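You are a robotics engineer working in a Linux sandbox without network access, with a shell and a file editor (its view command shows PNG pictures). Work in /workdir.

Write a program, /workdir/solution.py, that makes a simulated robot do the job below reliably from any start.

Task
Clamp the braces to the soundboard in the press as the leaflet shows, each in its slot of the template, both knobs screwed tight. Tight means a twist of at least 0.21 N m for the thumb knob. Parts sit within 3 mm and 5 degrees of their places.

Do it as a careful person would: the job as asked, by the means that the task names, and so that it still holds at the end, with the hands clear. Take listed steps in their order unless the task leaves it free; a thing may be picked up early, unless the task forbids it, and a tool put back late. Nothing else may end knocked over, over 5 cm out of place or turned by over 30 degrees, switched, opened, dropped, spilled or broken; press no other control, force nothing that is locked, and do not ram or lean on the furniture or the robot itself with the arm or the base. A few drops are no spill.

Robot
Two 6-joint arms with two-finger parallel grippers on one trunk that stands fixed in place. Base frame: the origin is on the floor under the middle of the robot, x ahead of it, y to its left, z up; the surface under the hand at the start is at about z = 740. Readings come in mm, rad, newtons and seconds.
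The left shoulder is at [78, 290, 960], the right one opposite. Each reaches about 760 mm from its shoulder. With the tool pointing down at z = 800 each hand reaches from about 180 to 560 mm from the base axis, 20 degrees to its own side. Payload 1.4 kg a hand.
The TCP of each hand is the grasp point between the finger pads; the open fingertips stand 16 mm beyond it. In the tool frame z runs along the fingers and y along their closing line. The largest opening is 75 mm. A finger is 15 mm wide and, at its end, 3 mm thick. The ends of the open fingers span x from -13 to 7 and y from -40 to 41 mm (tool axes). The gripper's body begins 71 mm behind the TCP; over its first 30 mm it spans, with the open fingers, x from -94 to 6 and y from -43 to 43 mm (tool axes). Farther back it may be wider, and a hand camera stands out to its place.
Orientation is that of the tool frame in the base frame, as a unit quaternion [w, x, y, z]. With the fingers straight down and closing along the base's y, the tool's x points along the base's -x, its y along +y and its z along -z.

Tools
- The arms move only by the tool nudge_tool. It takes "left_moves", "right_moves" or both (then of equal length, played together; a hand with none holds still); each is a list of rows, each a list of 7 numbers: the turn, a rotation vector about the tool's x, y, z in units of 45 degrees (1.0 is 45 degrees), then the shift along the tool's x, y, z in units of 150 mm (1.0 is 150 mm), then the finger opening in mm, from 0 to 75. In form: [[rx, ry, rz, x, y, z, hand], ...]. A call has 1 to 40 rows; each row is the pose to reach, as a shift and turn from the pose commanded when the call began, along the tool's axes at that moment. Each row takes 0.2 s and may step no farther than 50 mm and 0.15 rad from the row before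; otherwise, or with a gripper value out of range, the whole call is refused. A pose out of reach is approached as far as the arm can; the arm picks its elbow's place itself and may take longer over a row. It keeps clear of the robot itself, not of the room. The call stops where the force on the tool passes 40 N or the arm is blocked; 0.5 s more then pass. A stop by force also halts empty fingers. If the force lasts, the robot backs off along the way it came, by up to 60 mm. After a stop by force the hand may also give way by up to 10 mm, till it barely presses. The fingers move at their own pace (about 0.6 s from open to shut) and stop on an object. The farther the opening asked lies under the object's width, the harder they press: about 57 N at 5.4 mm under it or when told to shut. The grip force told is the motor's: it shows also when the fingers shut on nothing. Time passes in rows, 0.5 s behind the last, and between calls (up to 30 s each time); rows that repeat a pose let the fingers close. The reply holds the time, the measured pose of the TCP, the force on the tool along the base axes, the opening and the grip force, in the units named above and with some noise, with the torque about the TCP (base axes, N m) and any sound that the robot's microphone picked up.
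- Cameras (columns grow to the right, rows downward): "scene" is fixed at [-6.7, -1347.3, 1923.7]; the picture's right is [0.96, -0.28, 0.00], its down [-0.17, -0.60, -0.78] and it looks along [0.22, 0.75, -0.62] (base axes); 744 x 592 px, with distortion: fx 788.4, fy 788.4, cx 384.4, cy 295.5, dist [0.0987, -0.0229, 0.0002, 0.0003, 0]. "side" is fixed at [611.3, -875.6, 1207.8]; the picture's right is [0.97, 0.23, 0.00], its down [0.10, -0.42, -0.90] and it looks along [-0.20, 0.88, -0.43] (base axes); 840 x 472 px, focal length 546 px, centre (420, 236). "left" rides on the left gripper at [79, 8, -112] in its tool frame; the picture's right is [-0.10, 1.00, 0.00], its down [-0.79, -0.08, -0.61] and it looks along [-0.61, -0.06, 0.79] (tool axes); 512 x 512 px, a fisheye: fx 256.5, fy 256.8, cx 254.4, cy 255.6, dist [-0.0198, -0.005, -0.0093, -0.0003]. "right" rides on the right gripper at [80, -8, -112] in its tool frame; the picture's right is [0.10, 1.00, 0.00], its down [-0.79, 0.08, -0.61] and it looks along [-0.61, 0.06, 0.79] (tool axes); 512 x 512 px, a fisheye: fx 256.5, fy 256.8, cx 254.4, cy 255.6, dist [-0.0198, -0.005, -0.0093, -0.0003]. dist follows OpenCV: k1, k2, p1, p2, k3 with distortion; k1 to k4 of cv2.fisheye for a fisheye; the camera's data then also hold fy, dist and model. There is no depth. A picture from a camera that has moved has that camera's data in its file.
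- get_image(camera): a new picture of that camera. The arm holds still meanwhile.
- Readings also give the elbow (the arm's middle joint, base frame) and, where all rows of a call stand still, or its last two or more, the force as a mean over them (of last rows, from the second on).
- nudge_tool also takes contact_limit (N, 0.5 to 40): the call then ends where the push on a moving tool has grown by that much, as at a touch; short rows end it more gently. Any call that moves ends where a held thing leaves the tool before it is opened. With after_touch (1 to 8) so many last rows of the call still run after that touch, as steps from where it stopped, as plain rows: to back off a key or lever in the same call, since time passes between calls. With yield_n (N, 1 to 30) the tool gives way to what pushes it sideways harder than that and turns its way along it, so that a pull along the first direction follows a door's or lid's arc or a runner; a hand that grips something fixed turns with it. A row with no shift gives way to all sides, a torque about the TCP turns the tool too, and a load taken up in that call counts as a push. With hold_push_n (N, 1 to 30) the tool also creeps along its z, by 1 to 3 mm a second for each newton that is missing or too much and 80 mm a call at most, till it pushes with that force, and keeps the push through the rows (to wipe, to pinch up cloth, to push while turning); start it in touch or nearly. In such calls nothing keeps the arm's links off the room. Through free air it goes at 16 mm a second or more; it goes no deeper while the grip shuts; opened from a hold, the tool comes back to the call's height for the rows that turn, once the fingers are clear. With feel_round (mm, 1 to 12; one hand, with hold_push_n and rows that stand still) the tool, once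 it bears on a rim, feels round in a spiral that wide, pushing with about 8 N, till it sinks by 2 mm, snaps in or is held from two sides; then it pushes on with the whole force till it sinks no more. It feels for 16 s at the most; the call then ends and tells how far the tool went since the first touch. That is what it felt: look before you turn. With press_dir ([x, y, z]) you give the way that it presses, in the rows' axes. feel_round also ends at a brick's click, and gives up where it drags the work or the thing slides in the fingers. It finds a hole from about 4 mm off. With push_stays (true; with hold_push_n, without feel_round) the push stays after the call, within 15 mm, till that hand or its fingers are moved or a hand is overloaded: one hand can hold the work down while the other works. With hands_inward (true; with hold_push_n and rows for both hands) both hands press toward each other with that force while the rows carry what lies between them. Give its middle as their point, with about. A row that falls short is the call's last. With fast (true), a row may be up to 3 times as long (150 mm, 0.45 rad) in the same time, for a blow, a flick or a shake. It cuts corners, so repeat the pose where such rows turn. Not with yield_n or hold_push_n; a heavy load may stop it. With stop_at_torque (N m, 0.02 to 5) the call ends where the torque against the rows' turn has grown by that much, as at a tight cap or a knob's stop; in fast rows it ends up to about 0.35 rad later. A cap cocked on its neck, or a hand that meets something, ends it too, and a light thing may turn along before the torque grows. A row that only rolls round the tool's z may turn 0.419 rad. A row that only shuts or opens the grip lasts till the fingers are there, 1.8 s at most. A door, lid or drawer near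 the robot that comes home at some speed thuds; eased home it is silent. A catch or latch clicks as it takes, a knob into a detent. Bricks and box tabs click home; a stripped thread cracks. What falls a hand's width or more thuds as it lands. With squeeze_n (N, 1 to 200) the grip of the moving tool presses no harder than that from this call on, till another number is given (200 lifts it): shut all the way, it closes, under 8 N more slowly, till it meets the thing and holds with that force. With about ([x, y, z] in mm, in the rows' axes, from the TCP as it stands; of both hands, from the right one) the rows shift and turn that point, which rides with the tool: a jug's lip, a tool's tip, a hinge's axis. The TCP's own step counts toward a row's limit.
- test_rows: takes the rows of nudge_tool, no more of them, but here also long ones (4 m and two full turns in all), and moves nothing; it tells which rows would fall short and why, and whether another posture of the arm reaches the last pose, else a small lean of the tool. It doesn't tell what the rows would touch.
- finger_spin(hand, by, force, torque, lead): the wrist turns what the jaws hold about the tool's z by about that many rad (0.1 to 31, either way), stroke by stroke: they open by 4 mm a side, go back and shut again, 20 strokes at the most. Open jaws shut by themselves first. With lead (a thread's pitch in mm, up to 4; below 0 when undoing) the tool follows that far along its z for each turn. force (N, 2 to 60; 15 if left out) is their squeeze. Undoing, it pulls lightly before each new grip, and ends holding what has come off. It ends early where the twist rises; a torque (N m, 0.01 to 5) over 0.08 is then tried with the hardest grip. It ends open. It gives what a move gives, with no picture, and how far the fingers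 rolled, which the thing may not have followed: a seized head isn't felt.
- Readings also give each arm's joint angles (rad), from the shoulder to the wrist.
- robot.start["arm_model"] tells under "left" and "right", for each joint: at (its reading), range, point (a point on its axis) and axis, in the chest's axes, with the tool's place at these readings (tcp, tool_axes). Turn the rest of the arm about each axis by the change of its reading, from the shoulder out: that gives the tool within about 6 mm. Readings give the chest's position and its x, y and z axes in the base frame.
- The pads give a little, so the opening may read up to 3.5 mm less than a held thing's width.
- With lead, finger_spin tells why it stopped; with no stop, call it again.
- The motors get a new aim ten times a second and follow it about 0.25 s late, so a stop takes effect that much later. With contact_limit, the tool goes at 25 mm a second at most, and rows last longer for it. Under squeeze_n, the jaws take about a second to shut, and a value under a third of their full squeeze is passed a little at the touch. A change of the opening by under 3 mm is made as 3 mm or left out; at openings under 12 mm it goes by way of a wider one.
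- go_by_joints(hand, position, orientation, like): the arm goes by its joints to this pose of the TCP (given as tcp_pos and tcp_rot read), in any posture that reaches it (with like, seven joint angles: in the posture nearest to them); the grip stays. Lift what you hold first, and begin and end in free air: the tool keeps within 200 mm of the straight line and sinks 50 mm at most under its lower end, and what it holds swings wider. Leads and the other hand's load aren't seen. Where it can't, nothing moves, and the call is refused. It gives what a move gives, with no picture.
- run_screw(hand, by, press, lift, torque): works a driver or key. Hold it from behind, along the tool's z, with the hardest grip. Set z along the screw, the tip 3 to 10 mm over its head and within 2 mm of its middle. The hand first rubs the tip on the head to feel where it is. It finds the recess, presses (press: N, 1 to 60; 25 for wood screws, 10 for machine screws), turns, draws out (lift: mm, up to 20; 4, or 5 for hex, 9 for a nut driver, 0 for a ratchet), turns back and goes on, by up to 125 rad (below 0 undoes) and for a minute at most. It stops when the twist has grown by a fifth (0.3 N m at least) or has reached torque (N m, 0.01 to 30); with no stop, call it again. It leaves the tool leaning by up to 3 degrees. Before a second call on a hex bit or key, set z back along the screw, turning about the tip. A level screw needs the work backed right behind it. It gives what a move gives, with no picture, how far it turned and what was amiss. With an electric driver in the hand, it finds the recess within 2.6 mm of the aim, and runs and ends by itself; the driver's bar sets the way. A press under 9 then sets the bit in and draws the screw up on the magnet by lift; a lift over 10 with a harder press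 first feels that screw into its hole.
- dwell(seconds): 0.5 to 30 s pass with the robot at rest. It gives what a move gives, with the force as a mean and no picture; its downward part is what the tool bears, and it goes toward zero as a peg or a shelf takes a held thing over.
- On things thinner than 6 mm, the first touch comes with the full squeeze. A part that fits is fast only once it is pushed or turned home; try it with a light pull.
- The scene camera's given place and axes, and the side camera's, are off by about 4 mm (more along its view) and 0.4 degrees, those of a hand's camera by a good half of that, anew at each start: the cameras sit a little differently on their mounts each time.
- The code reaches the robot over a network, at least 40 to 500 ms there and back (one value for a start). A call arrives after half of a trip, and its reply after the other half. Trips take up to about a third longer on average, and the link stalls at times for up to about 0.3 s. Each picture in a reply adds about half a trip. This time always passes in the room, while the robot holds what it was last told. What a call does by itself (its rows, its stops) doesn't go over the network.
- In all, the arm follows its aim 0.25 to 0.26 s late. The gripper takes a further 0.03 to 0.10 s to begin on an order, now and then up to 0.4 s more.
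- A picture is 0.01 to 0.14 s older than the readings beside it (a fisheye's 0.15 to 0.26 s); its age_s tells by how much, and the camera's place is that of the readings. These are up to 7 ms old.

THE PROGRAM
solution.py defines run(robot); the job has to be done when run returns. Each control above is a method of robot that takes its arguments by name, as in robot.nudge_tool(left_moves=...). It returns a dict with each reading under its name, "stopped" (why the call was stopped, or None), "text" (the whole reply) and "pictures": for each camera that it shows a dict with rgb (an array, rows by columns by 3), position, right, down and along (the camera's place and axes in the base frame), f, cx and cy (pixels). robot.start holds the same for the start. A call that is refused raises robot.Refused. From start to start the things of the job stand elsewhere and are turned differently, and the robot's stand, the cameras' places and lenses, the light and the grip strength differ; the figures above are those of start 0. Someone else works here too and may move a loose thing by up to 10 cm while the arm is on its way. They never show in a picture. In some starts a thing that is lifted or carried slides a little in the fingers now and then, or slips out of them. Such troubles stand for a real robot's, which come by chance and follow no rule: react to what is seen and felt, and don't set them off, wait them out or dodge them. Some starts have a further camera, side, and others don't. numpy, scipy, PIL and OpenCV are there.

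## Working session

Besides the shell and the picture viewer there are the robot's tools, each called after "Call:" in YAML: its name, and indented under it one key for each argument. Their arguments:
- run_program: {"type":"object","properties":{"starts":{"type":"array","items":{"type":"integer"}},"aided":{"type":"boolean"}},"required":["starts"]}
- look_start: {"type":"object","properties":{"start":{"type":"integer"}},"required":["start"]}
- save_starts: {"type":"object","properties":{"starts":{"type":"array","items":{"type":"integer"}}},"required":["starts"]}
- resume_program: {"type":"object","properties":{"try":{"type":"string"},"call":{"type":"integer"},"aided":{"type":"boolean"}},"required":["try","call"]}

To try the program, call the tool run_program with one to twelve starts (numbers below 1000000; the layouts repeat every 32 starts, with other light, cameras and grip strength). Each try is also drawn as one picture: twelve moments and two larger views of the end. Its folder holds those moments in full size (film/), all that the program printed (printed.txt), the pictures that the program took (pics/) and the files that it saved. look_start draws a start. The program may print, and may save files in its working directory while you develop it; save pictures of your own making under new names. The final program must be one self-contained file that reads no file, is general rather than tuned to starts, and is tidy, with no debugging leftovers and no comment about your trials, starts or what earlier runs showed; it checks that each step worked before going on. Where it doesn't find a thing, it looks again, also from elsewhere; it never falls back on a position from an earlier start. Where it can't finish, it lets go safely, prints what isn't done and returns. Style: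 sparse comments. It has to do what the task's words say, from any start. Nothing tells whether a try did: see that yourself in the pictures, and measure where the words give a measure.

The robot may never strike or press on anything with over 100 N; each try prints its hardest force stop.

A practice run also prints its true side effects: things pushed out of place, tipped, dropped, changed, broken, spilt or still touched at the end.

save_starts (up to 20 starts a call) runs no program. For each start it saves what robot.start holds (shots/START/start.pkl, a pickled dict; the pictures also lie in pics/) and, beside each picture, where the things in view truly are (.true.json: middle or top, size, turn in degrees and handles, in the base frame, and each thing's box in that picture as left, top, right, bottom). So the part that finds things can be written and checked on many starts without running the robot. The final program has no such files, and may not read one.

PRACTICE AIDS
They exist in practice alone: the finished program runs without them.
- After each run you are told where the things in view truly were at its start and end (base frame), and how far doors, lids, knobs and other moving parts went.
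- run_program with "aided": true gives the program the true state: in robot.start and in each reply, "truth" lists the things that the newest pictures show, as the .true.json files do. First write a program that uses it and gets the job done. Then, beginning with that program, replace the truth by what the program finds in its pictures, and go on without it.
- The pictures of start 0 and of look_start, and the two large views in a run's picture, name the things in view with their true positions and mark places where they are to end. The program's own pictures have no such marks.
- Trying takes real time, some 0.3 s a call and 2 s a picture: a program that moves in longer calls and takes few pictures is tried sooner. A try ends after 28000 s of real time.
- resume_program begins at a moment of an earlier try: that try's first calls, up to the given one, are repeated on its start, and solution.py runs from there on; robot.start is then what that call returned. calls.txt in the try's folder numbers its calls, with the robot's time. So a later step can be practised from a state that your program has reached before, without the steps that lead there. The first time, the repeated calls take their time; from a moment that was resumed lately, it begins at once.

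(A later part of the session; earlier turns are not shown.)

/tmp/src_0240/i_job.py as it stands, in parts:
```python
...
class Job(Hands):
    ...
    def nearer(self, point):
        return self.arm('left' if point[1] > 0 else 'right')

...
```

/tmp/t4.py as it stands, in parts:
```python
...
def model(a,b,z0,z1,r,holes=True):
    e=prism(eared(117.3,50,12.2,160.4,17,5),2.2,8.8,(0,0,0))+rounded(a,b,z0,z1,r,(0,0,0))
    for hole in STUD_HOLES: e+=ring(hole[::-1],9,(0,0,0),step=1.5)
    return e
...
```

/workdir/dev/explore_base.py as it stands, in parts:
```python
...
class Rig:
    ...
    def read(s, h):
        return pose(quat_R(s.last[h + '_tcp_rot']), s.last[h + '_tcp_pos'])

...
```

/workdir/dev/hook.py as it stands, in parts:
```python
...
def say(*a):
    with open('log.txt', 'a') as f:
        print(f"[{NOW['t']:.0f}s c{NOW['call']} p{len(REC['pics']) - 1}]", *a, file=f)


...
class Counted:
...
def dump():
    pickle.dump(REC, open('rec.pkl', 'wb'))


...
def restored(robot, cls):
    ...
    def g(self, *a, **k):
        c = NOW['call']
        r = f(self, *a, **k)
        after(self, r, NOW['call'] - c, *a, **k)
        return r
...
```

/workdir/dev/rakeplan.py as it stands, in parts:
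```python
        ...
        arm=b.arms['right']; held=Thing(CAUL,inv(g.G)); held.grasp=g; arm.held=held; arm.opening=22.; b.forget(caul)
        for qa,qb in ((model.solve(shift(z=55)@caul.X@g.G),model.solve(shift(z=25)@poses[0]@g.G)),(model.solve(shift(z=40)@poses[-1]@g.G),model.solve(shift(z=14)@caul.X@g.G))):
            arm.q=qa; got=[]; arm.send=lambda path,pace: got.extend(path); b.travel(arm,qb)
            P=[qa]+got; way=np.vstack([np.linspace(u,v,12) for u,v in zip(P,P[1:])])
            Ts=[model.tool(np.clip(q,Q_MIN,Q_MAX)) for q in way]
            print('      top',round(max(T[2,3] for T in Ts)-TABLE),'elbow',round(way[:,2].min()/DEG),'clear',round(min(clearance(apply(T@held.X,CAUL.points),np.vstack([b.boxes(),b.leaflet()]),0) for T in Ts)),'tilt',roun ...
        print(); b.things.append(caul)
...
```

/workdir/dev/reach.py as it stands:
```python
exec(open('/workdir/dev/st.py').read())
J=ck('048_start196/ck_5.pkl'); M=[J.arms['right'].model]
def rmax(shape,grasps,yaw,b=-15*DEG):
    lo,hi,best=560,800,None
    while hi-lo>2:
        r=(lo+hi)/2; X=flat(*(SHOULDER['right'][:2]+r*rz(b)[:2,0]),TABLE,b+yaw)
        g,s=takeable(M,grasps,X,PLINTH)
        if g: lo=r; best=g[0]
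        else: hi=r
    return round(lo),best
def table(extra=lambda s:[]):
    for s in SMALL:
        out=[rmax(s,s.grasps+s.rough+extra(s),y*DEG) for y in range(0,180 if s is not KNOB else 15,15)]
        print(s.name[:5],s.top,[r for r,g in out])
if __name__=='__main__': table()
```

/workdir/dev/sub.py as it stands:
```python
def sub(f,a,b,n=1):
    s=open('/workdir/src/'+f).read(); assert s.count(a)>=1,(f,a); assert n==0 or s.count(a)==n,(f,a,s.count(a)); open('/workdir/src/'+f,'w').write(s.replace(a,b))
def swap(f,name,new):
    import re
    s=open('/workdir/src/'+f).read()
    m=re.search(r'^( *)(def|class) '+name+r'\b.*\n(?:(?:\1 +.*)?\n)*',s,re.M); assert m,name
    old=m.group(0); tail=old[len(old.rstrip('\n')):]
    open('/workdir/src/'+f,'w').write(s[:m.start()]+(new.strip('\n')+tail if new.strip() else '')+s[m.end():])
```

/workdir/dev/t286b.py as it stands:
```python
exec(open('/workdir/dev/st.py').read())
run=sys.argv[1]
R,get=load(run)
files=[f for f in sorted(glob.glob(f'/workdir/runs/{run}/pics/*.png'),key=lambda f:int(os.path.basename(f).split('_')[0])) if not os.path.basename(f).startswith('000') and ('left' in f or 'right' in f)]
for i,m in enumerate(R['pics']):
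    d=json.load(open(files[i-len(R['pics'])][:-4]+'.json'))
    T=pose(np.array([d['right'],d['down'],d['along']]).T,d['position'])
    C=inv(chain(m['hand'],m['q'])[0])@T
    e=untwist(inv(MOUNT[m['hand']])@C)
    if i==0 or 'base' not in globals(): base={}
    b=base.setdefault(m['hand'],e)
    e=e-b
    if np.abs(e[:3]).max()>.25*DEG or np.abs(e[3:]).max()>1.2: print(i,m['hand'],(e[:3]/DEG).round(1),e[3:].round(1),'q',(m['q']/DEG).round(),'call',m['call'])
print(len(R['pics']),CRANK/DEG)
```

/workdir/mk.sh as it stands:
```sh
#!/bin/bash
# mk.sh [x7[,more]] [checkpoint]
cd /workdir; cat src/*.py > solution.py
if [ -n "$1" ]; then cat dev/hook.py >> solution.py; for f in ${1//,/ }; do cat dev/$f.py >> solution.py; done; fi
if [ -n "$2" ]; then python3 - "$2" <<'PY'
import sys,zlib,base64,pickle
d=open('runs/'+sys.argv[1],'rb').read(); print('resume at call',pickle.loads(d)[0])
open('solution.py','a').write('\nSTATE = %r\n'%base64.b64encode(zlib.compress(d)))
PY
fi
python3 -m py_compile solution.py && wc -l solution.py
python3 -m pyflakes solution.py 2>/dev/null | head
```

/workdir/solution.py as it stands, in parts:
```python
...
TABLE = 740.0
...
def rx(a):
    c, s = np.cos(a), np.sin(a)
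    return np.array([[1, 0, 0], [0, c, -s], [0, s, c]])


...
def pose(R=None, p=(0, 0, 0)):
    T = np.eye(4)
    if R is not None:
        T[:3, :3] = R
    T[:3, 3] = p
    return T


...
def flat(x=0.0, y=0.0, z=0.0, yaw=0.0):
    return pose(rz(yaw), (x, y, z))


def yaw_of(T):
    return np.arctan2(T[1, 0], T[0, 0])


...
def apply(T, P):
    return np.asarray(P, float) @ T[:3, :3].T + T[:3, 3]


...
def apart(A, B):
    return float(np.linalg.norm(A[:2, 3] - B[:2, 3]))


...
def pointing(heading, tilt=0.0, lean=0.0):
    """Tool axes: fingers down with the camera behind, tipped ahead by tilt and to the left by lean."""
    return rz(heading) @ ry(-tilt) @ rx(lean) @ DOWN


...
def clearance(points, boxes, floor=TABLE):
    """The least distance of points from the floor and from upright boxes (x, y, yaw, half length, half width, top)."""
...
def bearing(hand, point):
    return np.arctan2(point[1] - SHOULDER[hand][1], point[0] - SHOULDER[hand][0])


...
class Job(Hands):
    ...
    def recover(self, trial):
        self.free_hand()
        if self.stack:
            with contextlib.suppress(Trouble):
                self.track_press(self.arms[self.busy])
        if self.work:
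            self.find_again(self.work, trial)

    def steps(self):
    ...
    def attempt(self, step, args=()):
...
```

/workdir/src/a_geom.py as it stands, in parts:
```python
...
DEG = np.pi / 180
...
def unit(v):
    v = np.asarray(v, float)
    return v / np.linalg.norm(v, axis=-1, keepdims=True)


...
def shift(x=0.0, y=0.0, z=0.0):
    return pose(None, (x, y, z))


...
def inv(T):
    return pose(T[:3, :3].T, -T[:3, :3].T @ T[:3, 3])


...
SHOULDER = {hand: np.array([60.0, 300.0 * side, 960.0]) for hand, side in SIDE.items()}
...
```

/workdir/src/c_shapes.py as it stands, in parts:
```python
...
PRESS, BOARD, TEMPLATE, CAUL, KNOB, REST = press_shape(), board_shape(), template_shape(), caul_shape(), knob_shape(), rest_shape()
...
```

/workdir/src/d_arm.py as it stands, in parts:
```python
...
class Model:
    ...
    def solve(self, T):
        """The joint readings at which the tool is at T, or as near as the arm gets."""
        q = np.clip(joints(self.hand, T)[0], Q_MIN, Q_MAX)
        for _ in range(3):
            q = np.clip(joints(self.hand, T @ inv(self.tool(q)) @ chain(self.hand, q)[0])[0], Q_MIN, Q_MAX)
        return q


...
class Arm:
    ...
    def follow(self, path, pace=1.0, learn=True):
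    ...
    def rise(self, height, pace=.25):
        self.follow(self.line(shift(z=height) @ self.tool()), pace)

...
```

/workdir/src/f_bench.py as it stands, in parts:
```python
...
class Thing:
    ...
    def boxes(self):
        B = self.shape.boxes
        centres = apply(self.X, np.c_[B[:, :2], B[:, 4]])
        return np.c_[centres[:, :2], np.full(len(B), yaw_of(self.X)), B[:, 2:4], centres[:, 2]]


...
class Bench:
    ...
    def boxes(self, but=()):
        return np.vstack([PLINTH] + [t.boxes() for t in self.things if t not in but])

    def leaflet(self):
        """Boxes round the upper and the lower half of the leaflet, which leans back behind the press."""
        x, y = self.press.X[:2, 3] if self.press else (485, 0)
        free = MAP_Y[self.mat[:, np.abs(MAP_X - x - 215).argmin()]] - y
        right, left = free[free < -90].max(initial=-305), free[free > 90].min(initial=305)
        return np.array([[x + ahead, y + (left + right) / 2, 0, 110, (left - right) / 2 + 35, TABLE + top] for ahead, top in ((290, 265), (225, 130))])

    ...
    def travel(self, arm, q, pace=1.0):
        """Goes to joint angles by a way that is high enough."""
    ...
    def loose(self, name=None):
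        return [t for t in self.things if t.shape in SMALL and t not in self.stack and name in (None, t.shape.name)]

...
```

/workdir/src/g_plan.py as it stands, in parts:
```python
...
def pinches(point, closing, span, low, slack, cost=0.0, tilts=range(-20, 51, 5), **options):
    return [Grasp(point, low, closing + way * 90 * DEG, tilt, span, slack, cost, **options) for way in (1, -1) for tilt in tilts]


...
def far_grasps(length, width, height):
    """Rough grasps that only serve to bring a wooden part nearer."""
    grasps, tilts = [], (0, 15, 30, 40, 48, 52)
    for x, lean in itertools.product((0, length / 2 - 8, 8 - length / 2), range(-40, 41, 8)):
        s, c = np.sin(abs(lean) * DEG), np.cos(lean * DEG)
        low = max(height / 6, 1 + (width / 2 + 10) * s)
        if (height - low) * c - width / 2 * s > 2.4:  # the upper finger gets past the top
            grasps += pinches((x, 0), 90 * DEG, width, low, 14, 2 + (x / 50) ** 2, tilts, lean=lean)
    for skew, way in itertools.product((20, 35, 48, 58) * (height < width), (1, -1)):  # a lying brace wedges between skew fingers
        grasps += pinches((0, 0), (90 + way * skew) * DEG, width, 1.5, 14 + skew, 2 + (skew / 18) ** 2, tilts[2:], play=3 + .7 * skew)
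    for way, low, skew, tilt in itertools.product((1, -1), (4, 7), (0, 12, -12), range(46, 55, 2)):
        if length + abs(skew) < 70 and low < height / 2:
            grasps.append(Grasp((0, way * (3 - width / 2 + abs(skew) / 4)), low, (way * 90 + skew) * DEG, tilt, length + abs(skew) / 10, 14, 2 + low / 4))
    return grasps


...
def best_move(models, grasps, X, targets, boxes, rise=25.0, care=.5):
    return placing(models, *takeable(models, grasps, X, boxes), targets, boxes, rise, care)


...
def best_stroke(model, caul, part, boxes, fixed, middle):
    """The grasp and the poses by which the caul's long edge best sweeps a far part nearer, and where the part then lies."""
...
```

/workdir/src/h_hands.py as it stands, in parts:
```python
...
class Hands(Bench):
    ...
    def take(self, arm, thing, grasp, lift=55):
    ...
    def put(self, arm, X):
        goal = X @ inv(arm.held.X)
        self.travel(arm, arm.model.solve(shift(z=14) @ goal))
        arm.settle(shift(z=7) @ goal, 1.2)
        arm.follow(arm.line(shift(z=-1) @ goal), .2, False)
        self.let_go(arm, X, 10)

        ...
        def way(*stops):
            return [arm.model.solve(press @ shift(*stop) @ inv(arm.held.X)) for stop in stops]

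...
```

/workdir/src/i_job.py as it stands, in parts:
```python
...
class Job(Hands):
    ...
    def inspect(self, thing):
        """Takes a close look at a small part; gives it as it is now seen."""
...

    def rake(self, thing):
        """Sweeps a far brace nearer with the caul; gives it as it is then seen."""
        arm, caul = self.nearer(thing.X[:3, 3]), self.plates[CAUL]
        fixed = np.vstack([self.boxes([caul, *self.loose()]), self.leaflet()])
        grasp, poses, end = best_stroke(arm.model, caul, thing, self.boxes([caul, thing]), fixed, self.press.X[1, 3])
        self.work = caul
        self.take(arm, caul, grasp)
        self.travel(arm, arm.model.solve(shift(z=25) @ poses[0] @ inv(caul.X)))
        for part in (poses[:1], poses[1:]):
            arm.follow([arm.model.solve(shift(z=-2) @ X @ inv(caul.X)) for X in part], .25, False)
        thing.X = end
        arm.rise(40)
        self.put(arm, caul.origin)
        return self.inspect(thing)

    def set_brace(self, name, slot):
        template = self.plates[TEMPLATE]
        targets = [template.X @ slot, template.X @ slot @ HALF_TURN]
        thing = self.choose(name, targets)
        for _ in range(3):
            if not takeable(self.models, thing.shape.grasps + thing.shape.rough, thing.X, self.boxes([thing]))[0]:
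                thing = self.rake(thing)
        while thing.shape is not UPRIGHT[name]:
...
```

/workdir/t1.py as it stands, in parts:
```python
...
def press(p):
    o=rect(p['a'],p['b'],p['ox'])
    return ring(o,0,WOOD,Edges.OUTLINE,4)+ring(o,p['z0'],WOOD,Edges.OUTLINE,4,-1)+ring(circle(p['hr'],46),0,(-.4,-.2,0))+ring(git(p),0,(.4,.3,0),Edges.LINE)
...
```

```bash
cd /workdir; python3 - <<'E'
exec(open('dev/sub.py').read())
swap('i_job.py','rake','''
    def rake(self, thing):
        """Sweeps a far brace nearer with the caul; gives it as it is then seen."""
        def drawn_in(X):
            out = (X @ inv(caul.X))[:2, 3] - SHOULDER[arm.hand][:2]
            return arm.model.solve(shift(*350 * unit(out) - out, 80) @ X @ inv(caul.X))

        arm, caul = self.nearer(thing.X[:3, 3]), self.plates[CAUL]
        fixed = np.vstack([self.boxes([caul, *self.loose()]), self.leaflet()])
        grasp, poses, end = best_stroke(arm.model, caul, thing, self.boxes([caul, thing]), fixed, self.press.X[1, 3])
        self.work = caul
        self.take(arm, caul, grasp)
        self.travel(arm, drawn_in(poses[0]))
        self.travel(arm, arm.model.solve(shift(z=25) @ poses[0] @ inv(caul.X)))
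        for part in (poses[:1], poses[1:]):
            arm.follow([arm.model.solve(shift(z=-2) @ X @ inv(caul.X)) for X in part], .25, False)
        thing.X = end
        arm.rise(40)
        self.travel(arm, drawn_in(poses[-1]))
        self.put(arm, caul.origin)
        return self.inspect(thing)
''')
s=open('dev/rakeplan.py').read()
s=s.replace("""        for qa,qb in ((model.solve(shift(z=55)@caul.X@g.G),model.solve(shift(z=25)@poses[0]@g.G)),(model.solve(shift(z=40)@poses[-1]@g.G),model.solve(shift(z=14)@caul.X@g.G))):
""","""        def din(X):
            out=(X@g.G)[:2,3]-SHOULDER['right'][:2]; return model.solve(shift(*350*unit(out)-out,80)@X@g.G)
        W=[model.solve(shift(z=55)@caul.X@g.G),din(poses[0]),model.solve(shift(z=25)@poses[0]@g.G),model.solve(shift(z=40)@poses[-1]@g.G),din(poses[-1]),model.solve(shift(z=14)@caul.X@g.G)]
        for qa,qb in (W[0:2],W[1:3],W[3:5],W[4:6]):
""").replace("'      top'","'  | top'").replace("round(way[:,2].min()/DEG)","round(way[:,2].min()/DEG),round(way[:,2].max()/DEG)")
open('dev/rakeplan.py','w').write(s)
E
./mk.sh; for c in 052_start286/ck_6.pkl 049_start217/ck_5.pkl 049_start236/ck_5.pkl; do python3 dev/rakeplan.py $c 5; done
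```

```text
2100 solution.py
press [529.74 -14.97] [('fan ', array([ 284., -524.])), ('fan ', array([ 430., -535.])), ('fan ', array([ 677., -359.])), ('tail', array([ 278., -295.])), ('cros', array([ 740., -485.])), ('knob', array([619., 185.])), ('knob', array([461., 510.]))]
[ 789. -430.] r 741 off -20 -> [ 662. -232.] r 606 tilt 50 x -20 n 18 [-22.  70.  51.  11.  74. -14.] [-15.  73.  41.  40.  47. -57.] loose -3 1.2s
  | top 157 elbow 130 144 clear 42 tilt 4  | top 145 elbow 44 144 clear 74 tilt 3  | top 166 elbow 31 124 clear 16 tilt 3  | top 158 elbow 120 136 clear 39 tilt 3
[ 741. -552.] r 726 off -10 -> [ 666. -345.] r 608 tilt 50 x -20 n 17 [-32.  65.  61.   6.  74. -14.] [-25.  67.  54.  31.  49. -53.] loose 0 1.2s
  | top 157 elbow 130 144 clear 44 tilt 4  | top 141 elbow 55 144 clear 53 tilt 2  | top 153 elbow 47 126 clear 26 tilt 4  | top 159 elbow 122 136 clear 41 tilt 3
[ 825. -506.] r 793 off -11 -> [ 804. -344.] r 745 tilt 50 x -70 n 13 [-23.  62.  67.   1.  84.  -4.] [-20.  71.  48.  20.  60. -30.] loose 12 1.1s
  | top 185 elbow 131 146 clear 12 tilt 4  | top 145 elbow 61 146 clear 71 tilt 3  | top 172 elbow 40 137 clear 34 tilt 5  | top 165 elbow 133 140 clear 22 tilt 3
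[ 793. -401.] r 740 off 2 -> [ 726. -252.] r 668 tilt 50 x -20 n 13 [-19.  68.  55.   8.  75. -13.] [-13.  70.  48.  25.  54. -40.] loose -3 1.0s
  | top 158 elbow 130 144 clear 45 tilt 4  | top 144 elbow 49 145 clear 49 tilt 3  | top 162 elbow 40 133 clear 31 tilt 4  | top 159 elbow 129 136 clear 49 tilt 3
[ 817. -465.] r 775 off -15 -> [ 773. -338.] r 714 tilt 50 x -70 n 11 [-25.  66.  59.   7.  73. -15.] [-23.  74.  41.  28.  55. -39.] loose 16 1.1s
  | top 183 elbow 131 143 clear 16 tilt 4  | top 146 elbow 53 144 clear 73 tilt 3  | top 162 elbow 31 133 clear 34 tilt 4  | top 164 elbow 129 140 clear 31 tilt 3
press [ 531.76 -107.56] [('cros', array([ 304., -328.])), ('cros', array([ 669., -580.])), ('fan ', array([ 385., -452.])), ('fan ', array([ 424., -648.])), ('tail', array([ 472., -578.])), ('fan ', array([ 634., -337.])), ('knob', array([ 280., -116.])), ('knob', array([568., 353.]))]
[ 717. -526.] r 695 off -84 -> [ 704. -482.] r 669 tilt 50 x -20 n 5 [-37.  72.  47.  20.  62. -27.] [-35.  72.  45.  26.  56. -37.] loose 18 0.7s
  | top 176 elbow 120 140 clear 34 tilt 4  | top 143 elbow 39 140 clear 38 tilt 3  | top 164 elbow 37 135 clear 41 tilt 4  | top 159 elbow 122 135 clear 10 tilt 3
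[ 669. -648.] r 701 off -73 -> [ 631. -517.] r 611 tilt 50 x -70 n 11 [-49.  68.  54.  17.  62. -28.] [-45.  72.  43.  40.  47. -56.] loose 24 1.0s
  | top 180 elbow 118 139 clear 34 tilt 4  | top 144 elbow 47 139 clear 64 tilt 3  | top 153 elbow 33 125 clear 42 tilt 4  | top 161 elbow 120 126 clear 12 tilt 4
[ 754. -601.] r 756 off -75 -> [ 731. -482.] r 695 tilt 50 x -70 n 10 [-40.  64.  63.   8.  70. -18.] [-38.  70.  48.  27.  54. -40.] loose 32 0.8s
  | top 223 elbow 118 143 clear 30 tilt 6  | top 198 elbow 57 143 clear 58 tilt 4  | top 166 elbow 41 133 clear 26 tilt 5  | top 183 elbow 118 134 clear 12 tilt 4
[ 721. -497.] r 690 off -62 NONE
[ 745. -561.] r 733 off -79 -> [ 728. -484.] r 692 tilt 50 x -70 n 7 [-33.  57.  77.  -2.  80.  -8.] [-36.  71.  47.  24.  57. -35.] loose 9 0.7s
  | top 235 elbow 115 145 clear 24 tilt 9  | top 187 elbow 72 146 clear 40 tilt 4  | top 169 elbow 40 136 clear 21 tilt 5  | top 183 elbow 118 136 clear 12 tilt 4
press [499.8  -73.67] [('fan ', array([ 419., -544.])), ('fan ', array([ 267., -371.])), ('tail', array([ 509., -584.])), ('fan ', array([ 566., -430.])), ('cros', array([ 296., -253.])), ('cros', array([ 713., -459.])), ('knob', array([469., 401.])), ('knob', array([523., 196.])), ('knob', array([568., 188.])), ('knob', array([501., 405.]))]
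[ 761. -404.] r 709 off -73 -> [ 627. -546.] r 617 tilt 50 x -45 n 15 [ -3.  50.  93.  -9.  78. -10.] [  0.  72.  44.  37. 130.  53.] loose 24 0.8s
  | top 221 elbow 130 147 clear 37 tilt 4  | top 135 elbow 88 147 clear 25 tilt 3  | top 160 elbow 35 129 clear 40 tilt 4  | top 260 elbow 109 145 clear 17 tilt 23
[ 713. -527.] r 691 off -63 -> [ 629. -568.] r 629 tilt 50 x -45 n 8 [ -1.  53.  85.  -3. 109.  19.] [  0.  72.  43.  40. 132.  57.] loose 18 1.0s
  | top 200 elbow 133 145 clear 6 tilt 10  | top 136 elbow 80 145 clear 47 tilt 3  | top 158 elbow 34 127 clear 36 tilt 4  | top 260 elbow 107 145 clear 17 tilt 24
[ 798. -480.] r 759 off -64 -> [ 625. -597.] r 638 tilt 50 x -70 n 16 [  4.  62.  66.   7. 108.  19.] [ -0.  74.  39.  45. 133.  60.] loose 10 0.9s
  | top 288 elbow 120 145 clear 37 tilt 11  | top 144 elbow 61 145 clear 45 tilt 3  | top 154 elbow 29 125 clear 35 tilt 3  | top 282 elbow 101 146 clear 19 tilt 28
[ 765. -375.] r 709 off -51 -> [ 666. -261.] r 607 tilt 50 x -45 n 12 [-24.  67.  56.  17.  62. -28.] [-20.  72.  43.  44.  46. -60.] loose -3 0.9s
  | top 165 elbow 137 143 clear 19 tilt 4  | top 142 elbow 50 141 clear 43 tilt 3  | top 163 elbow 34 125 clear 23 tilt 4  | top 169 elbow 120 145 clear 17 tilt 3
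[ 789. -440.] r 742 off -68 -> [ 621. -564.] r 620 tilt 50 x -45 n 16 [  6.  64.  63.   8. 108.  19.] [  1.  70.  47.  39. 132.  57.] loose 13 1.2s
  | top 200 elbow 133 145 clear 0 tilt 10  | top 189 elbow 46 145 clear 14 tilt 3  | top 156 elbow 39 127 clear 34 tilt 4  | top 260 elbow 107 145 clear 17 tilt 24
```

```bash
cd /workdir; python3 - <<'E'
exec(open('dev/sub.py').read())
swap('i_job.py','rake','''
    def rake(self, thing):
        """Sweeps a far brace nearer with the caul; gives it as it is then seen."""
        arm, caul = self.nearer(thing.X[:3, 3]), self.plates[CAUL]
        fixed = np.vstack([self.boxes([caul, *self.loose()]), self.leaflet()])
        grasp, poses, end = best_stroke(arm.model, caul, thing, self.boxes([caul, thing]), fixed, self.press.X[1, 3])
        self.work = caul
        self.take(arm, caul, grasp)
        path = [arm.model.solve(shift(z=-2) @ X @ inv(caul.X)) for X in poses]
        drawn_in = np.r_[path[0][0], arm.q[1:]]  # from here the caul passes the leaflet
        self.travel(arm, drawn_in)
        self.travel(arm, arm.model.solve(shift(z=25) @ poses[0] @ inv(caul.X)))
        arm.follow(path[:1], .25, False)
        arm.follow(path[1:], .25, False)
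        thing.X = end
        arm.rise(40)
        self.travel(arm, drawn_in)
        self.put(arm, caul.origin)
        return self.inspect(thing)
''')
s=open('dev/rakeplan.py').read()
s=s.replace("        for qa,qb in (W[0:2]","        W[1]=W[4]=np.r_[W[2][0],W[0][1:]]\n        for qa,qb in (W[0:2]")
open('dev/rakeplan.py','w').write(s)
E
./mk.sh; for c in 052_start286/ck_6.pkl 049_start217/ck_5.pkl 049_start236/ck_5.pkl; do python3 dev/rakeplan.py $c 5 | cut -c1-170; done
```

```text
2098 solution.py
press [529.74 -14.97] [('fan ', array([ 284., -524.])), ('fan ', array([ 430., -535.])), ('fan ', array([ 677., -359.])), ('tail', array([ 278., -295.])), ('cros', array(
[ 789. -430.] r 741 off -20 -> [ 662. -232.] r 606 tilt 50 x -20 n 18 [-22.  70.  51.  11.  74. -14.] [-15.  73.  41.  40.  47. -57.] loose -3 1.0s
  | top 137 elbow 130 134 clear 37 tilt 4  | top 130 elbow 44 134 clear 35 tilt 5  | top 151 elbow 31 134 clear 16 tilt 4  | top 141 elbow 130 136 clear 35 tilt 5
[ 741. -552.] r 726 off -10 -> [ 666. -345.] r 608 tilt 50 x -20 n 17 [-32.  65.  61.   6.  74. -14.] [-25.  67.  54.  31.  49. -53.] loose 0 1.3s
  | top 137 elbow 130 134 clear 42 tilt 4  | top 128 elbow 55 134 clear 36 tilt 5  | top 142 elbow 47 134 clear 26 tilt 4  | top 141 elbow 130 136 clear 36 tilt 5
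[ 825. -506.] r 793 off -11 -> [ 804. -344.] r 745 tilt 50 x -70 n 13 [-23.  62.  67.   1.  84.  -4.] [-20.  71.  48.  20.  60. -30.] loose 12 1.1s
  | top 136 elbow 133 137 clear 23 tilt 4  | top 147 elbow 59 137 clear 17 tilt 5  | top 153 elbow 40 137 clear 12 tilt 6  | top 139 elbow 133 140 clear 17 tilt 5
[ 793. -401.] r 740 off 2 -> [ 726. -252.] r 668 tilt 50 x -20 n 13 [-19.  68.  55.   8.  75. -13.] [-13.  70.  48.  25.  54. -40.] loose -3 1.0s
  | top 137 elbow 130 134 clear 34 tilt 4  | top 128 elbow 49 134 clear 33 tilt 5  | top 147 elbow 40 134 clear 28 tilt 6  | top 140 elbow 130 136 clear 33 tilt 5
[ 817. -465.] r 775 off -15 -> [ 773. -338.] r 714 tilt 50 x -70 n 11 [-25.  66.  59.   7.  73. -15.] [-23.  74.  41.  28.  55. -39.] loose 16 1.1s
  | top 136 elbow 133 137 clear 31 tilt 4  | top 129 elbow 53 137 clear 26 tilt 5  | top 142 elbow 31 137 clear 31 tilt 6  | top 139 elbow 133 140 clear 26 tilt 5
press [ 531.76 -107.56] [('cros', array([ 304., -328.])), ('cros', array([ 669., -580.])), ('fan ', array([ 385., -452.])), ('fan ', array([ 424., -648.])), ('tail', arra
[ 717. -526.] r 695 off -84 -> [ 704. -482.] r 669 tilt 50 x -20 n 5 [-37.  72.  47.  20.  62. -27.] [-35.  72.  45.  26.  56. -37.] loose 18 0.8s
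  | top 153 elbow 120 126 clear 25 tilt 4  | top 211 elbow 24 126 clear 20 tilt 4  | top 226 elbow 24 126 clear 25 tilt 5  | top 154 elbow 120 128 clear 10 tilt 4
[ 669. -648.] r 701 off -73 -> [ 631. -517.] r 611 tilt 50 x -70 n 11 [-49.  68.  54.  17.  62. -28.] [-45.  72.  43.  40.  47. -56.] loose 24 1.2s
  | top 153 elbow 118 124 clear 34 tilt 4  | top 142 elbow 43 124 clear 32 tilt 5  | top 129 elbow 33 124 clear 23 tilt 5  | top 154 elbow 118 126 clear 12 tilt 4
[ 754. -601.] r 756 off -75 -> [ 731. -482.] r 695 tilt 50 x -70 n 10 [-40.  64.  63.   8.  70. -18.] [-38.  70.  48.  27.  54. -40.] loose 32 1.0s
  | top 144 elbow 119 124 clear 1 tilt 4  | top 245 elbow 36 124 clear 5 tilt 7  | top 341 elbow 24 124 clear 1 tilt 5  | top 144 elbow 119 126 clear 5 tilt 4
[ 721. -497.] r 690 off -62 NONE
[ 745. -561.] r 733 off -79 -> [ 728. -484.] r 692 tilt 50 x -70 n 7 [-33.  57.  77.  -2.  80.  -8.] [-36.  71.  47.  24.  57. -35.] loose 9 0.9s
  | top 144 elbow 119 124 clear 7 tilt 4  | top 285 elbow 46 124 clear 12 tilt 10  | top 412 elbow 24 124 clear 7 tilt 20  | top 144 elbow 119 126 clear 12 tilt 4
press [499.8  -73.67] [('fan ', array([ 419., -544.])), ('fan ', array([ 267., -371.])), ('tail', array([ 509., -584.])), ('fan ', array([ 566., -430.])), ('cros', array(
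[ 761. -404.] r 709 off -73 -> [ 627. -546.] r 617 tilt 50 x -45 n 15 [ -3.  50.  93.  -9.  78. -10.] [  0.  72.  44.  37. 130.  53.] loose 24 1.1s
  | top 112 elbow 140 143 clear 29 tilt 4  | top 355 elbow 41 143 clear 23 tilt 4  | top 285 elbow 23 143 clear 14 tilt 19  | top 114 elbow 140 145 clear 17 tilt 4
[ 713. -527.] r 691 off -63 -> [ 629. -568.] r 629 tilt 50 x -45 n 8 [ -1.  53.  85.  -3. 109.  19.] [  0.  72.  43.  40. 132.  57.] loose 18 1.2s
  | top 112 elbow 140 143 clear 31 tilt 4  | top 379 elbow 23 143 clear 23 tilt 9  | top 283 elbow 23 143 clear 18 tilt 20  | top 113 elbow 140 145 clear 17 tilt 4
[ 798. -480.] r 759 off -64 -> [ 625. -597.] r 638 tilt 50 x -70 n 16 [  4.  62.  66.   7. 108.  19.] [ -0.  74.  39.  45. 133.  60.] loose 10 1.1s
  | top 112 elbow 141 143 clear 33 tilt 4  | top 394 elbow 23 143 clear 23 tilt 11  | top 311 elbow 23 143 clear 17 tilt 24  | top 113 elbow 141 146 clear 19 tilt 4
[ 765. -375.] r 709 off -51 -> [ 666. -261.] r 607 tilt 50 x -45 n 12 [-24.  67.  56.  17.  62. -28.] [-20.  72.  43.  44.  46. -60.] loose -3 0.8s
  | top 145 elbow 137 143 clear 1 tilt 4  | top 159 elbow 50 143 clear 5 tilt 4  | top 171 elbow 34 143 clear 1 tilt 5  | top 145 elbow 137 145 clear 5 tilt 4
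[ 789. -440.] r 742 off -68 -> [ 621. -564.] r 620 tilt 50 x -45 n 16 [  6.  64.  63.   8. 108.  19.] [  1.  70.  47.  39. 132.  57.] loose 13 0.9s
  | top 112 elbow 140 143 clear 31 tilt 4  | top 384 elbow 23 143 clear 14 tilt 9  | top 299 elbow 23 143 clear 11 tilt 21  | top 113 elbow 140 145 clear 17 tilt 4
```

```bash
cd /workdir; python3 - <<'E'
exec(open('dev/sub.py').read())
swap('i_job.py','rake','''
    def rake(self, thing):
        """Sweeps a far brace nearer with the caul; gives it as it is then seen."""
        arm, caul = self.nearer(thing.X[:3, 3]), self.plates[CAUL]
        fixed, heading = np.vstack([self.boxes([caul, *self.loose()]), self.leaflet()]), bearing(arm.hand, thing.X[:3, 3])
        grasp, poses, end = best_stroke(arm.model, caul, thing, self.boxes([caul, thing]), fixed, self.press.X[1, 3])
        drawn_in = arm.model.solve(flat(*SHOULDER[arm.hand], heading) @ pose(pointing(0, grasp.tilt * DEG), (350, 0, -100)))
        self.work = caul
        self.take(arm, caul, grasp)
        self.travel(arm, drawn_in)
        self.travel(arm, arm.model.solve(shift(z=25) @ poses[0] @ inv(caul.X)))
        for leg in (poses[:1], poses[1:]):
            arm.follow([arm.model.solve(shift(z=-2) @ X @ inv(caul.X)) for X in leg], .25, False)
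        thing.X = end
        arm.rise(40)
        self.travel(arm, drawn_in)
        self.put(arm, caul.origin)
        return self.inspect(thing)
''')
s=open('dev/rakeplan.py').read()
s=s.replace("np.r_[W[2][0],W[0][1:]]","model.solve(flat(*SHOULDER['right'],bearing('right',X[:3,3]))@pose(pointing(0,g.tilt*DEG),(350,0,-100)))")
open('dev/rakeplan.py','w').write(s)
E
./mk.sh; for c in 052_start286/ck_6.pkl 049_start217/ck_5.pkl 049_start236/ck_5.pkl; do python3 dev/rakeplan.py $c 5 | cut -c1-170 | grep '|'; done; grep -n "done\|Trouble" runs/048_start217/log.txt | head -12;  ./mk.sh x7 052_start286/ck_6.pkl; echo "LAST = 7" >> solution.py
```

```text
2097 solution.py
  | top 183 elbow 127 149 clear 40 tilt 6  | top 148 elbow 44 149 clear 66 tilt 3  | top 177 elbow 31 149 clear 16 tilt 6  | top 187 elbow 128 149 clear 40 tilt 5
  | top 183 elbow 127 149 clear 41 tilt 6  | top 144 elbow 55 149 clear 73 tilt 2  | top 158 elbow 47 149 clear 26 tilt 6  | top 187 elbow 128 149 clear 40 tilt 5
  | top 186 elbow 131 149 clear 5 tilt 6  | top 146 elbow 61 149 clear 67 tilt 3  | top 176 elbow 40 149 clear 34 tilt 6  | top 190 elbow 131 149 clear 1 tilt 6
  | top 183 elbow 127 149 clear 40 tilt 6  | top 147 elbow 49 149 clear 49 tilt 3  | top 168 elbow 40 149 clear 31 tilt 6  | top 187 elbow 128 149 clear 38 tilt 5
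  | top 186 elbow 131 149 clear 2 tilt 6  | top 147 elbow 53 149 clear 66 tilt 3  | top 168 elbow 31 149 clear 34 tilt 6  | top 190 elbow 131 149 clear 5 tilt 6
  | top 204 elbow 117 149 clear 34 tilt 8  | top 147 elbow 39 149 clear 38 tilt 3  | top 170 elbow 37 149 clear 32 tilt 6  | top 206 elbow 117 149 clear 10 tilt 9
  | top 227 elbow 112 149 clear 19 tilt 12  | top 146 elbow 47 149 clear 64 tilt 3  | top 159 elbow 33 149 clear 42 tilt 7  | top 230 elbow 112 149 clear 12 tilt 12
  | top 227 elbow 112 149 clear 17 tilt 12  | top 145 elbow 57 149 clear 58 tilt 4  | top 170 elbow 41 149 clear 49 tilt 7  | top 230 elbow 112 149 clear 12 tilt 12
  | top 227 elbow 112 149 clear 17 tilt 12  | top 142 elbow 72 149 clear 40 tilt 4  | top 173 elbow 40 149 clear 48 tilt 7  | top 230 elbow 112 149 clear 12 tilt 12
  | top 244 elbow 127 150 clear 37 tilt 6  | top 136 elbow 88 151 clear 17 tilt 3  | top 165 elbow 35 150 clear 40 tilt 6  | top 248 elbow 127 151 clear 17 tilt 5
  | top 183 elbow 136 150 clear 10 tilt 6  | top 137 elbow 80 151 clear 47 tilt 3  | top 163 elbow 34 150 clear 36 tilt 6  | top 187 elbow 136 151 clear 7 tilt 5
  | top 266 elbow 123 150 clear 37 tilt 6  | top 146 elbow 61 151 clear 46 tilt 3  | top 160 elbow 29 150 clear 35 tilt 6  | top 270 elbow 124 151 clear 19 tilt 6
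  | top 244 elbow 127 150 clear 37 tilt 6  | top 145 elbow 50 151 clear 43 tilt 3  | top 161 elbow 34 150 clear 35 tilt 6  | top 248 elbow 127 151 clear 17 tilt 5
  | top 183 elbow 136 150 clear 1 tilt 6  | top 190 elbow 46 151 clear 11 tilt 3  | top 161 elbow 39 150 clear 34 tilt 6  | top 187 elbow 136 151 clear 4 tilt 5
1:[53s c29 p11] done finding the press real 32
2:[72s c37 p14] done finding the plates real 42
16:[178s c93 p27] done the soundboard real 110
25:[238s c125 p36] done the template real 154
41:[286s c156 p51] done finding the small parts real 185
57:[395s c219 p64] done cross brace 1 real 255
59:[418s c228 p66] ## Trouble: the fingers missed the cross brace
64:[436s c237 p69] ## Trouble: the cross brace cannot be reached
76:[509s c278 p87] ## Trouble: the cross brace cannot be reached
88:[581s c319 p105] ## Trouble: the cross brace cannot be reached
100:[654s c360 p123] ## Trouble: the cross brace cannot be reached
112:[727s c401 p141] ## Trouble: the cross brace cannot be reached
resume at call 199
2346 solution.py
```

Call:
resume_program:
  try: "052_start286"
  call: 199

```text
start 286: the program ran to its end; ended at 646 s after 110 calls; force stops 0; side effects: none; picture: runs/053_start286/film.png
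truly, at the start (base frame, mm): spruce soundboard middle [414.0, 291.0, 765.0], turned 178.0 degrees; orange template middle [477.0, -272.0, 767.0], turned -177.0 degrees; cross brace middle [746.0, -471.0, 748.0], turned 154.0 degrees; cross brace middle [547.0, -535.0, 748.0], turned 30.0 degrees; tail block middle [287.0, -292.0, 748.0], turned -31.0 degrees; fan brace middle [442.0, -529.0, 748.0], turned 73.0 degrees; fan brace middle [297.0, -518.0, 748.0], turned 82.0 degrees; fan brace middle [686.0, -346.0, 748.0], turned 123.0 degrees; clear caul middle [335.0, -12.0, 757.0], turned -91.0 degrees; thumb knob middle [620.0, 190.0, 748.0], turned -5.0 degrees; thumb knob middle [463.0, 508.0, 748.0], turned 45.0 degrees; soundboard rest middle [399.0, 292.0, 752.0], turned -92.0 degrees; press base middle [535.0, -10.0, 774.0], turned -90.0 degrees; brace holder middle [454.0, -402.0, 743.0], turned -90.0 degrees; template rest middle [462.0, -273.0, 752.0], turned -87.0 degrees
truly, at the end (base frame, mm): spruce soundboard middle [535.0, -10.0, 765.0], turned -90.0 degrees; orange template middle [535.0, -10.0, 770.0], turned -90.0 degrees; cross brace middle [535.0, 1.0, 774.0], turned 180.0 degrees; cross brace middle [536.0, 79.0, 774.0], turned 0.0 degrees; tail block middle [287.0, -292.0, 748.0], turned -31.0 degrees; fan brace middle [442.0, -529.0, 748.0], turned 73.0 degrees; fan brace middle [297.0, -518.0, 748.0], turned 82.0 degrees; fan brace middle [636.0, -410.0, 748.0], turned 124.0 degrees; clear caul middle [338.0, -14.0, 757.0], turned -92.0 degrees; thumb knob middle [620.0, 190.0, 748.0], turned -5.0 degrees; thumb knob middle [463.0, 508.0, 748.0], turned 45.0 degrees; brace holder middle [454.0, -402.0, 743.0], turned -90.0 degrees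; soundboard rest middle [399.0, 292.0, 752.0], turned -92.0 degrees; template rest middle [462.0, -273.0, 752.0], turned -87.0 degrees
left: [] real 139
```

```bash
cd /workdir; cut -c1-200 runs/053_start286/log.txt; python3 dev/t286b.py 053_start286
```

```text
[404s c203 p0] scan [ 573. -442.] ['cros16@842,-480 0.77']
[425s c213 p2] took @329,-94 lean 0 caul right tilt 50 [-70.     0.    19.12] span 22 width 21.7 calls 10
[472s c228 p2] put [  0.     0.     1.54 330.57 -14.53 740.  ]
[479s c232 p3] scan [ 588. -335.] ['fan 16@687,-356 0.90', 'cros16@830,-368 0.79']
[495s c240 p5] took @332,-69 lean 0 caul right tilt 50 [-45.     0.    19.12] span 22 width 21.7 calls 8
[547s c256 p5] put [  0.     0.     1.54 330.57 -14.53 740.  ]
[553s c259 p6] scan [ 537. -494.] ['cros16@704,-535 0.82']
[571s c268 p8] took @675,-502 lean 8 cross brace right tilt 52 [36.    0.    8.19] span 9.0 width 8.0 calls 9
[584s c274 p8] put [   0.      0.      2.79  420.   -216.    740.  ]
[598s c282 p10] took @417,-213 lean 0 cross brace right tilt 30 [ 0.    0.   12.73] span 9.0 width 7.7 calls 8
[606s c286 p11]    keys [-0.71 -0.86  5.02 -0.69 -0.75  3.32] shares [1.0, 0.52, 0.51, 0.5, 0.98]
[608s c288 p12]    keys [-1.58  1.52  1.71 -1.56  2.14 -0.27] shares [0.9, 0.56, 0.65, 0.46, 0.98]
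[611s c289 p12]    sound [ 0.01 -0.01 -0.31]
[621s c296 p13]    mend 6 [ 0.3   0.25  0.38  0.   -0.1   0.08]
[621s c297 p14]    keys [-1.76 -1.29 12.87 -1.74 -0.9  10.82] shares [1.0, 0.48, 0.46, 0.38, 0.98]
[624s c298 p14]    rub True [1.1 0.5 3. ]: [1.1 0.5 3. ]
[628s c299 p14]    rub True [1.1 0.5 3. ]: [ 0.9 -0.2  0.3]
[628s c300 p15]    keys [ 0.77 -0.52  0.34  0.77 -0.33  0.36] shares [0.7, 0.39, 0.42, 0.42, 0.94]
[638s c306 p16] proud cross brace -0.1 [0.92, 0.89] []
[638s c306 p16] done cross brace 2 real 137
[645s c309 p16] ## left: [] real 139
17 13.760785111791238
```

View /workdir/runs/053_start286/film.png

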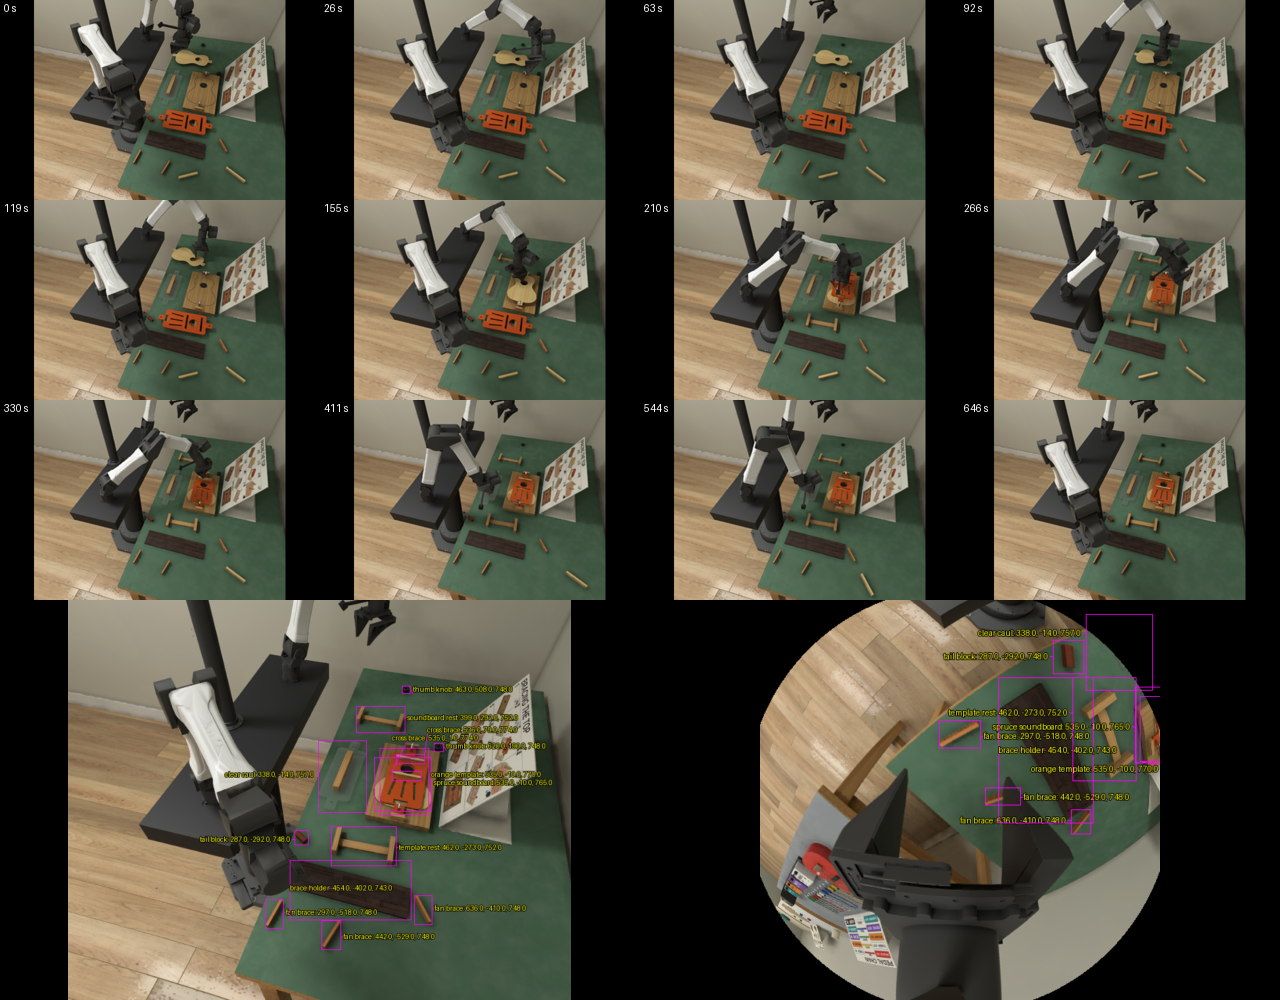

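```bash
cd /workdir; python3 - <<'E'
exec(open('dev/sub.py').read())
sub('g_plan.py','''    for skew, way in itertools.product((20, 35, 48, 58) * (height < width), (1, -1)):  # a lying brace wedges between skew fingers
        grasps += pinches((0, 0), (90 + way * skew) * DEG, width, 1.5, 14 + skew, 2 + (skew / 18) ** 2, tilts[2:], play=3 + .7 * skew)
''','')
E
cat > dev/x16.py <<'E'


def run(robot):
    b, fresh = restored(robot, Job)
    rng = np.random.default_rng(int(abs(b.arms['left'].q[0]) * 1e7))
    S = shift(*SHOULDER['right'])
    try:
        for k, (n, f, a) in enumerate(b.steps()):
            if k < 5:
                b.attempt(f, a)
        for trial in range(TRIES):
            name = ['cross brace', 'fan brace', 'cross brace', 'tail block'][trial % 4]
            try:
                thing = b.inspect(max(b.loose(name), key=lambda t: apart(t.X, S)))
                if apart(thing.X, S) < 665:
                    boxes = np.vstack([b.boxes([thing]), b.leaflet()])
                    move = None
                    for r in range(720, 640, -10):
                        spots = []
                        for _ in range(25):
                            a = rng.uniform(-38, 5) * DEG
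                            X = S @ flat(yaw=a) @ flat(r, 0, TABLE - 960, rng.uniform(0, 6.28))
                            if clearance(apply(X, thing.shape.points), boxes, 0) > 45 and abs(X[1, 3] - b.press.X[1, 3]) < 560:
                                spots.append(X)
                        move = spots and best_move([b.arms['right'].model], thing.shape.grasps + thing.shape.rough, thing.X, spots, boxes, 25, .1)
                        if move:
                            break
                    arm = b.arm('right')
                    b.work = thing
                    b.take(arm, thing, move.grasp)
                    lay = thing.shape.top > 10 and name != 'tail block' and rng.random() < .5
                    b.put(arm, move.to @ pose(rx(rng.choice([-1, 1]) * 40 * DEG), (0, 0, 6)) if lay else move.to)
                    thing.X = move.to
                    thing = b.inspect(thing)
                X = thing.X
                tag = f'TRY {name[:3]}{thing.shape.top} {X[:2, 3].round()} r {apart(X, S):.0f} off {((yaw_of(X) - bearing("right", X[:3, 3])) / DEG + 90) % 180 - 90:.0f}'
                try:
                    after = b.rake(thing)
                    say(tag, f'planned {thing.X[:2, 3].round()} r {apart(thing.X, S):.0f} got top {after.shape.top} {after.X[:2, 3].round()} r {apart(after.X, S):.0f}')
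                except Trouble as t:
                    say(tag, 'FAIL', str(t)[:90])
                    b.recover(0)
            except Exception:
                say('TRY setup', traceback.format_exc()[-200:])
                with contextlib.suppress(Exception):
                    b.recover(0)
        b.attempt(b.withdraw)
    finally:
        dump()
E
./mk.sh; python3 dev/reach.py; ./mk.sh x7 048_start217/ck_6.pkl; echo "LAST = 7" >> solution.py
```

```text
2095 solution.py
knob 17 [712]
cross 16 [742, 759, 764, 753, 727, 689, 671, 689, 725, 753, 764, 759]
fan b 16 [731, 751, 764, 762, 742, 718, 712, 716, 742, 762, 764, 753]
tail  16 [718, 731, 732, 721, 704, 714, 718, 714, 704, 721, 732, 731]
cross 9 [742, 742, 727, 695, 648, 592, 566, 590, 648, 695, 725, 742]
fan b 7 [731, 725, 702, 667, 676, 693, 699, 693, 676, 667, 702, 723]
resume at call 219
2344 solution.py
```

Call:
resume_program:
  try: "048_start217"
  call: 219

```text
start 217: the program ran to its end; ended at 612 s after 99 calls; force stops 0; side effects: none; picture: runs/054_start217/film.png
truly, at the start (base frame, mm): spruce soundboard middle [401.0, 191.0, 765.0], turned 170.0 degrees; orange template middle [460.0, -369.0, 767.0], turned 180.0 degrees; cross brace middle [307.0, -328.0, 748.0], turned 149.0 degrees; cross brace middle [668.0, -577.0, 748.0], turned 80.0 degrees; tail block middle [474.0, -575.0, 748.0], turned 136.0 degrees; fan brace middle [425.0, -644.0, 748.0], turned 49.0 degrees; fan brace middle [637.0, -337.0, 748.0], turned 77.0 degrees; fan brace middle [388.0, -450.0, 748.0], turned 11.0 degrees; clear caul middle [374.0, -119.0, 757.0], turned -91.0 degrees; thumb knob middle [284.0, -118.0, 748.0], turned 97.0 degrees; thumb knob middle [574.0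, 346.0, 748.0], turned -125.0 degrees; soundboard rest middle [386.0, 193.0, 752.0], turned -100.0 degrees; brace holder middle [454.0, -502.0, 743.0], turned -90.0 degrees; template rest middle [445.0, -368.0, 752.0], turned -90.0 degrees; press base middle [535.0, -110.0, 774.0], turned -90.0 degrees
truly, at the end (base frame, mm): spruce soundboard middle [535.0, -110.0, 765.0], turned -90.0 degrees; orange template middle [535.0, -110.0, 770.0], turned -90.0 degrees; cross brace middle [534.0, -21.0, 774.0], turned 180.0 degrees; cross brace middle [534.0, -99.0, 774.0], turned 0.0 degrees; tail block middle [474.0, -575.0, 748.0], turned 136.0 degrees; fan brace middle [425.0, -644.0, 748.0], turned 49.0 degrees; fan brace middle [637.0, -337.0, 748.0], turned 77.0 degrees; fan brace middle [388.0, -450.0, 748.0], turned 11.0 degrees; clear caul middle [375.0, -119.0, 757.0], turned -92.0 degrees; thumb knob middle [284.0, -118.0, 748.0], turned 97.0 degrees; thumb knob middle [574.0, 346.0, 748.0], turned -125.0 degrees; brace holder middle [454.0, -502.0, 743.0], turned -90.0 degrees; template rest middle [445.0, -368.0, 752.0], turned -90.0 degrees; soundboard rest middle [382.0, 194.0, 752.0], turned -99.0 degrees
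left: [] real 125
```

```bash
cd /workdir; grep -v "   keys\|   rub\|   mend\|   sound" runs/054_start217/log.txt | cut -c1-200; ./mk.sh x7,x16; echo "TRIES = 6" >> solution.py
```

```text
[399s c221 p0] scan [ 517. -513.] ['cros16@668,-574 0.91']
[423s c230 p1] ## Trouble: the fingers missed the cross brace
[434s c235 p2] press [ 531.91 -107.54] 90.3 [0.88] []
[440s c238 p3] scan [ 480. -493.] ['cros16@671,-661 0.77']
[440s c238 p3] again cross brace [  -0.      0.      1.4   667.46 -575.54  741.57] []
[445s c242 p4] scan [ 507. -569.] ['cros16@670,-659 0.82']
[463s c251 p6] took @371,-171 lean 0 caul right tilt 50 [-45.     0.    19.12] span 22 width 21.6 calls 9
[512s c266 p6] put [   0.      0.      1.55  372.01 -117.13  740.  ]
[517s c268 p7] scan [ 495. -465.] ['cros16@660,-529 0.90']
[546s c280 p9] took @624,-554 lean 16 cross brace right tilt 48 [36.    0.   10.05] span 9.0 width 7.7 calls 12
[560s c286 p9] put [ -0.    -0.    -1.75 292.   -24.   740.  ]
[577s c297 p11] took @290,-29 lean 0 cross brace right tilt 20 [ 0.    0.   12.09] span 9.0 width 7.7 calls 11
[605s c315 p17] proud cross brace 0.0 [0.96, 0.98] []
[605s c315 p17] done cross brace 2 real 123
[612s c318 p17] ## left: [] real 125
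2391 solution.py
```

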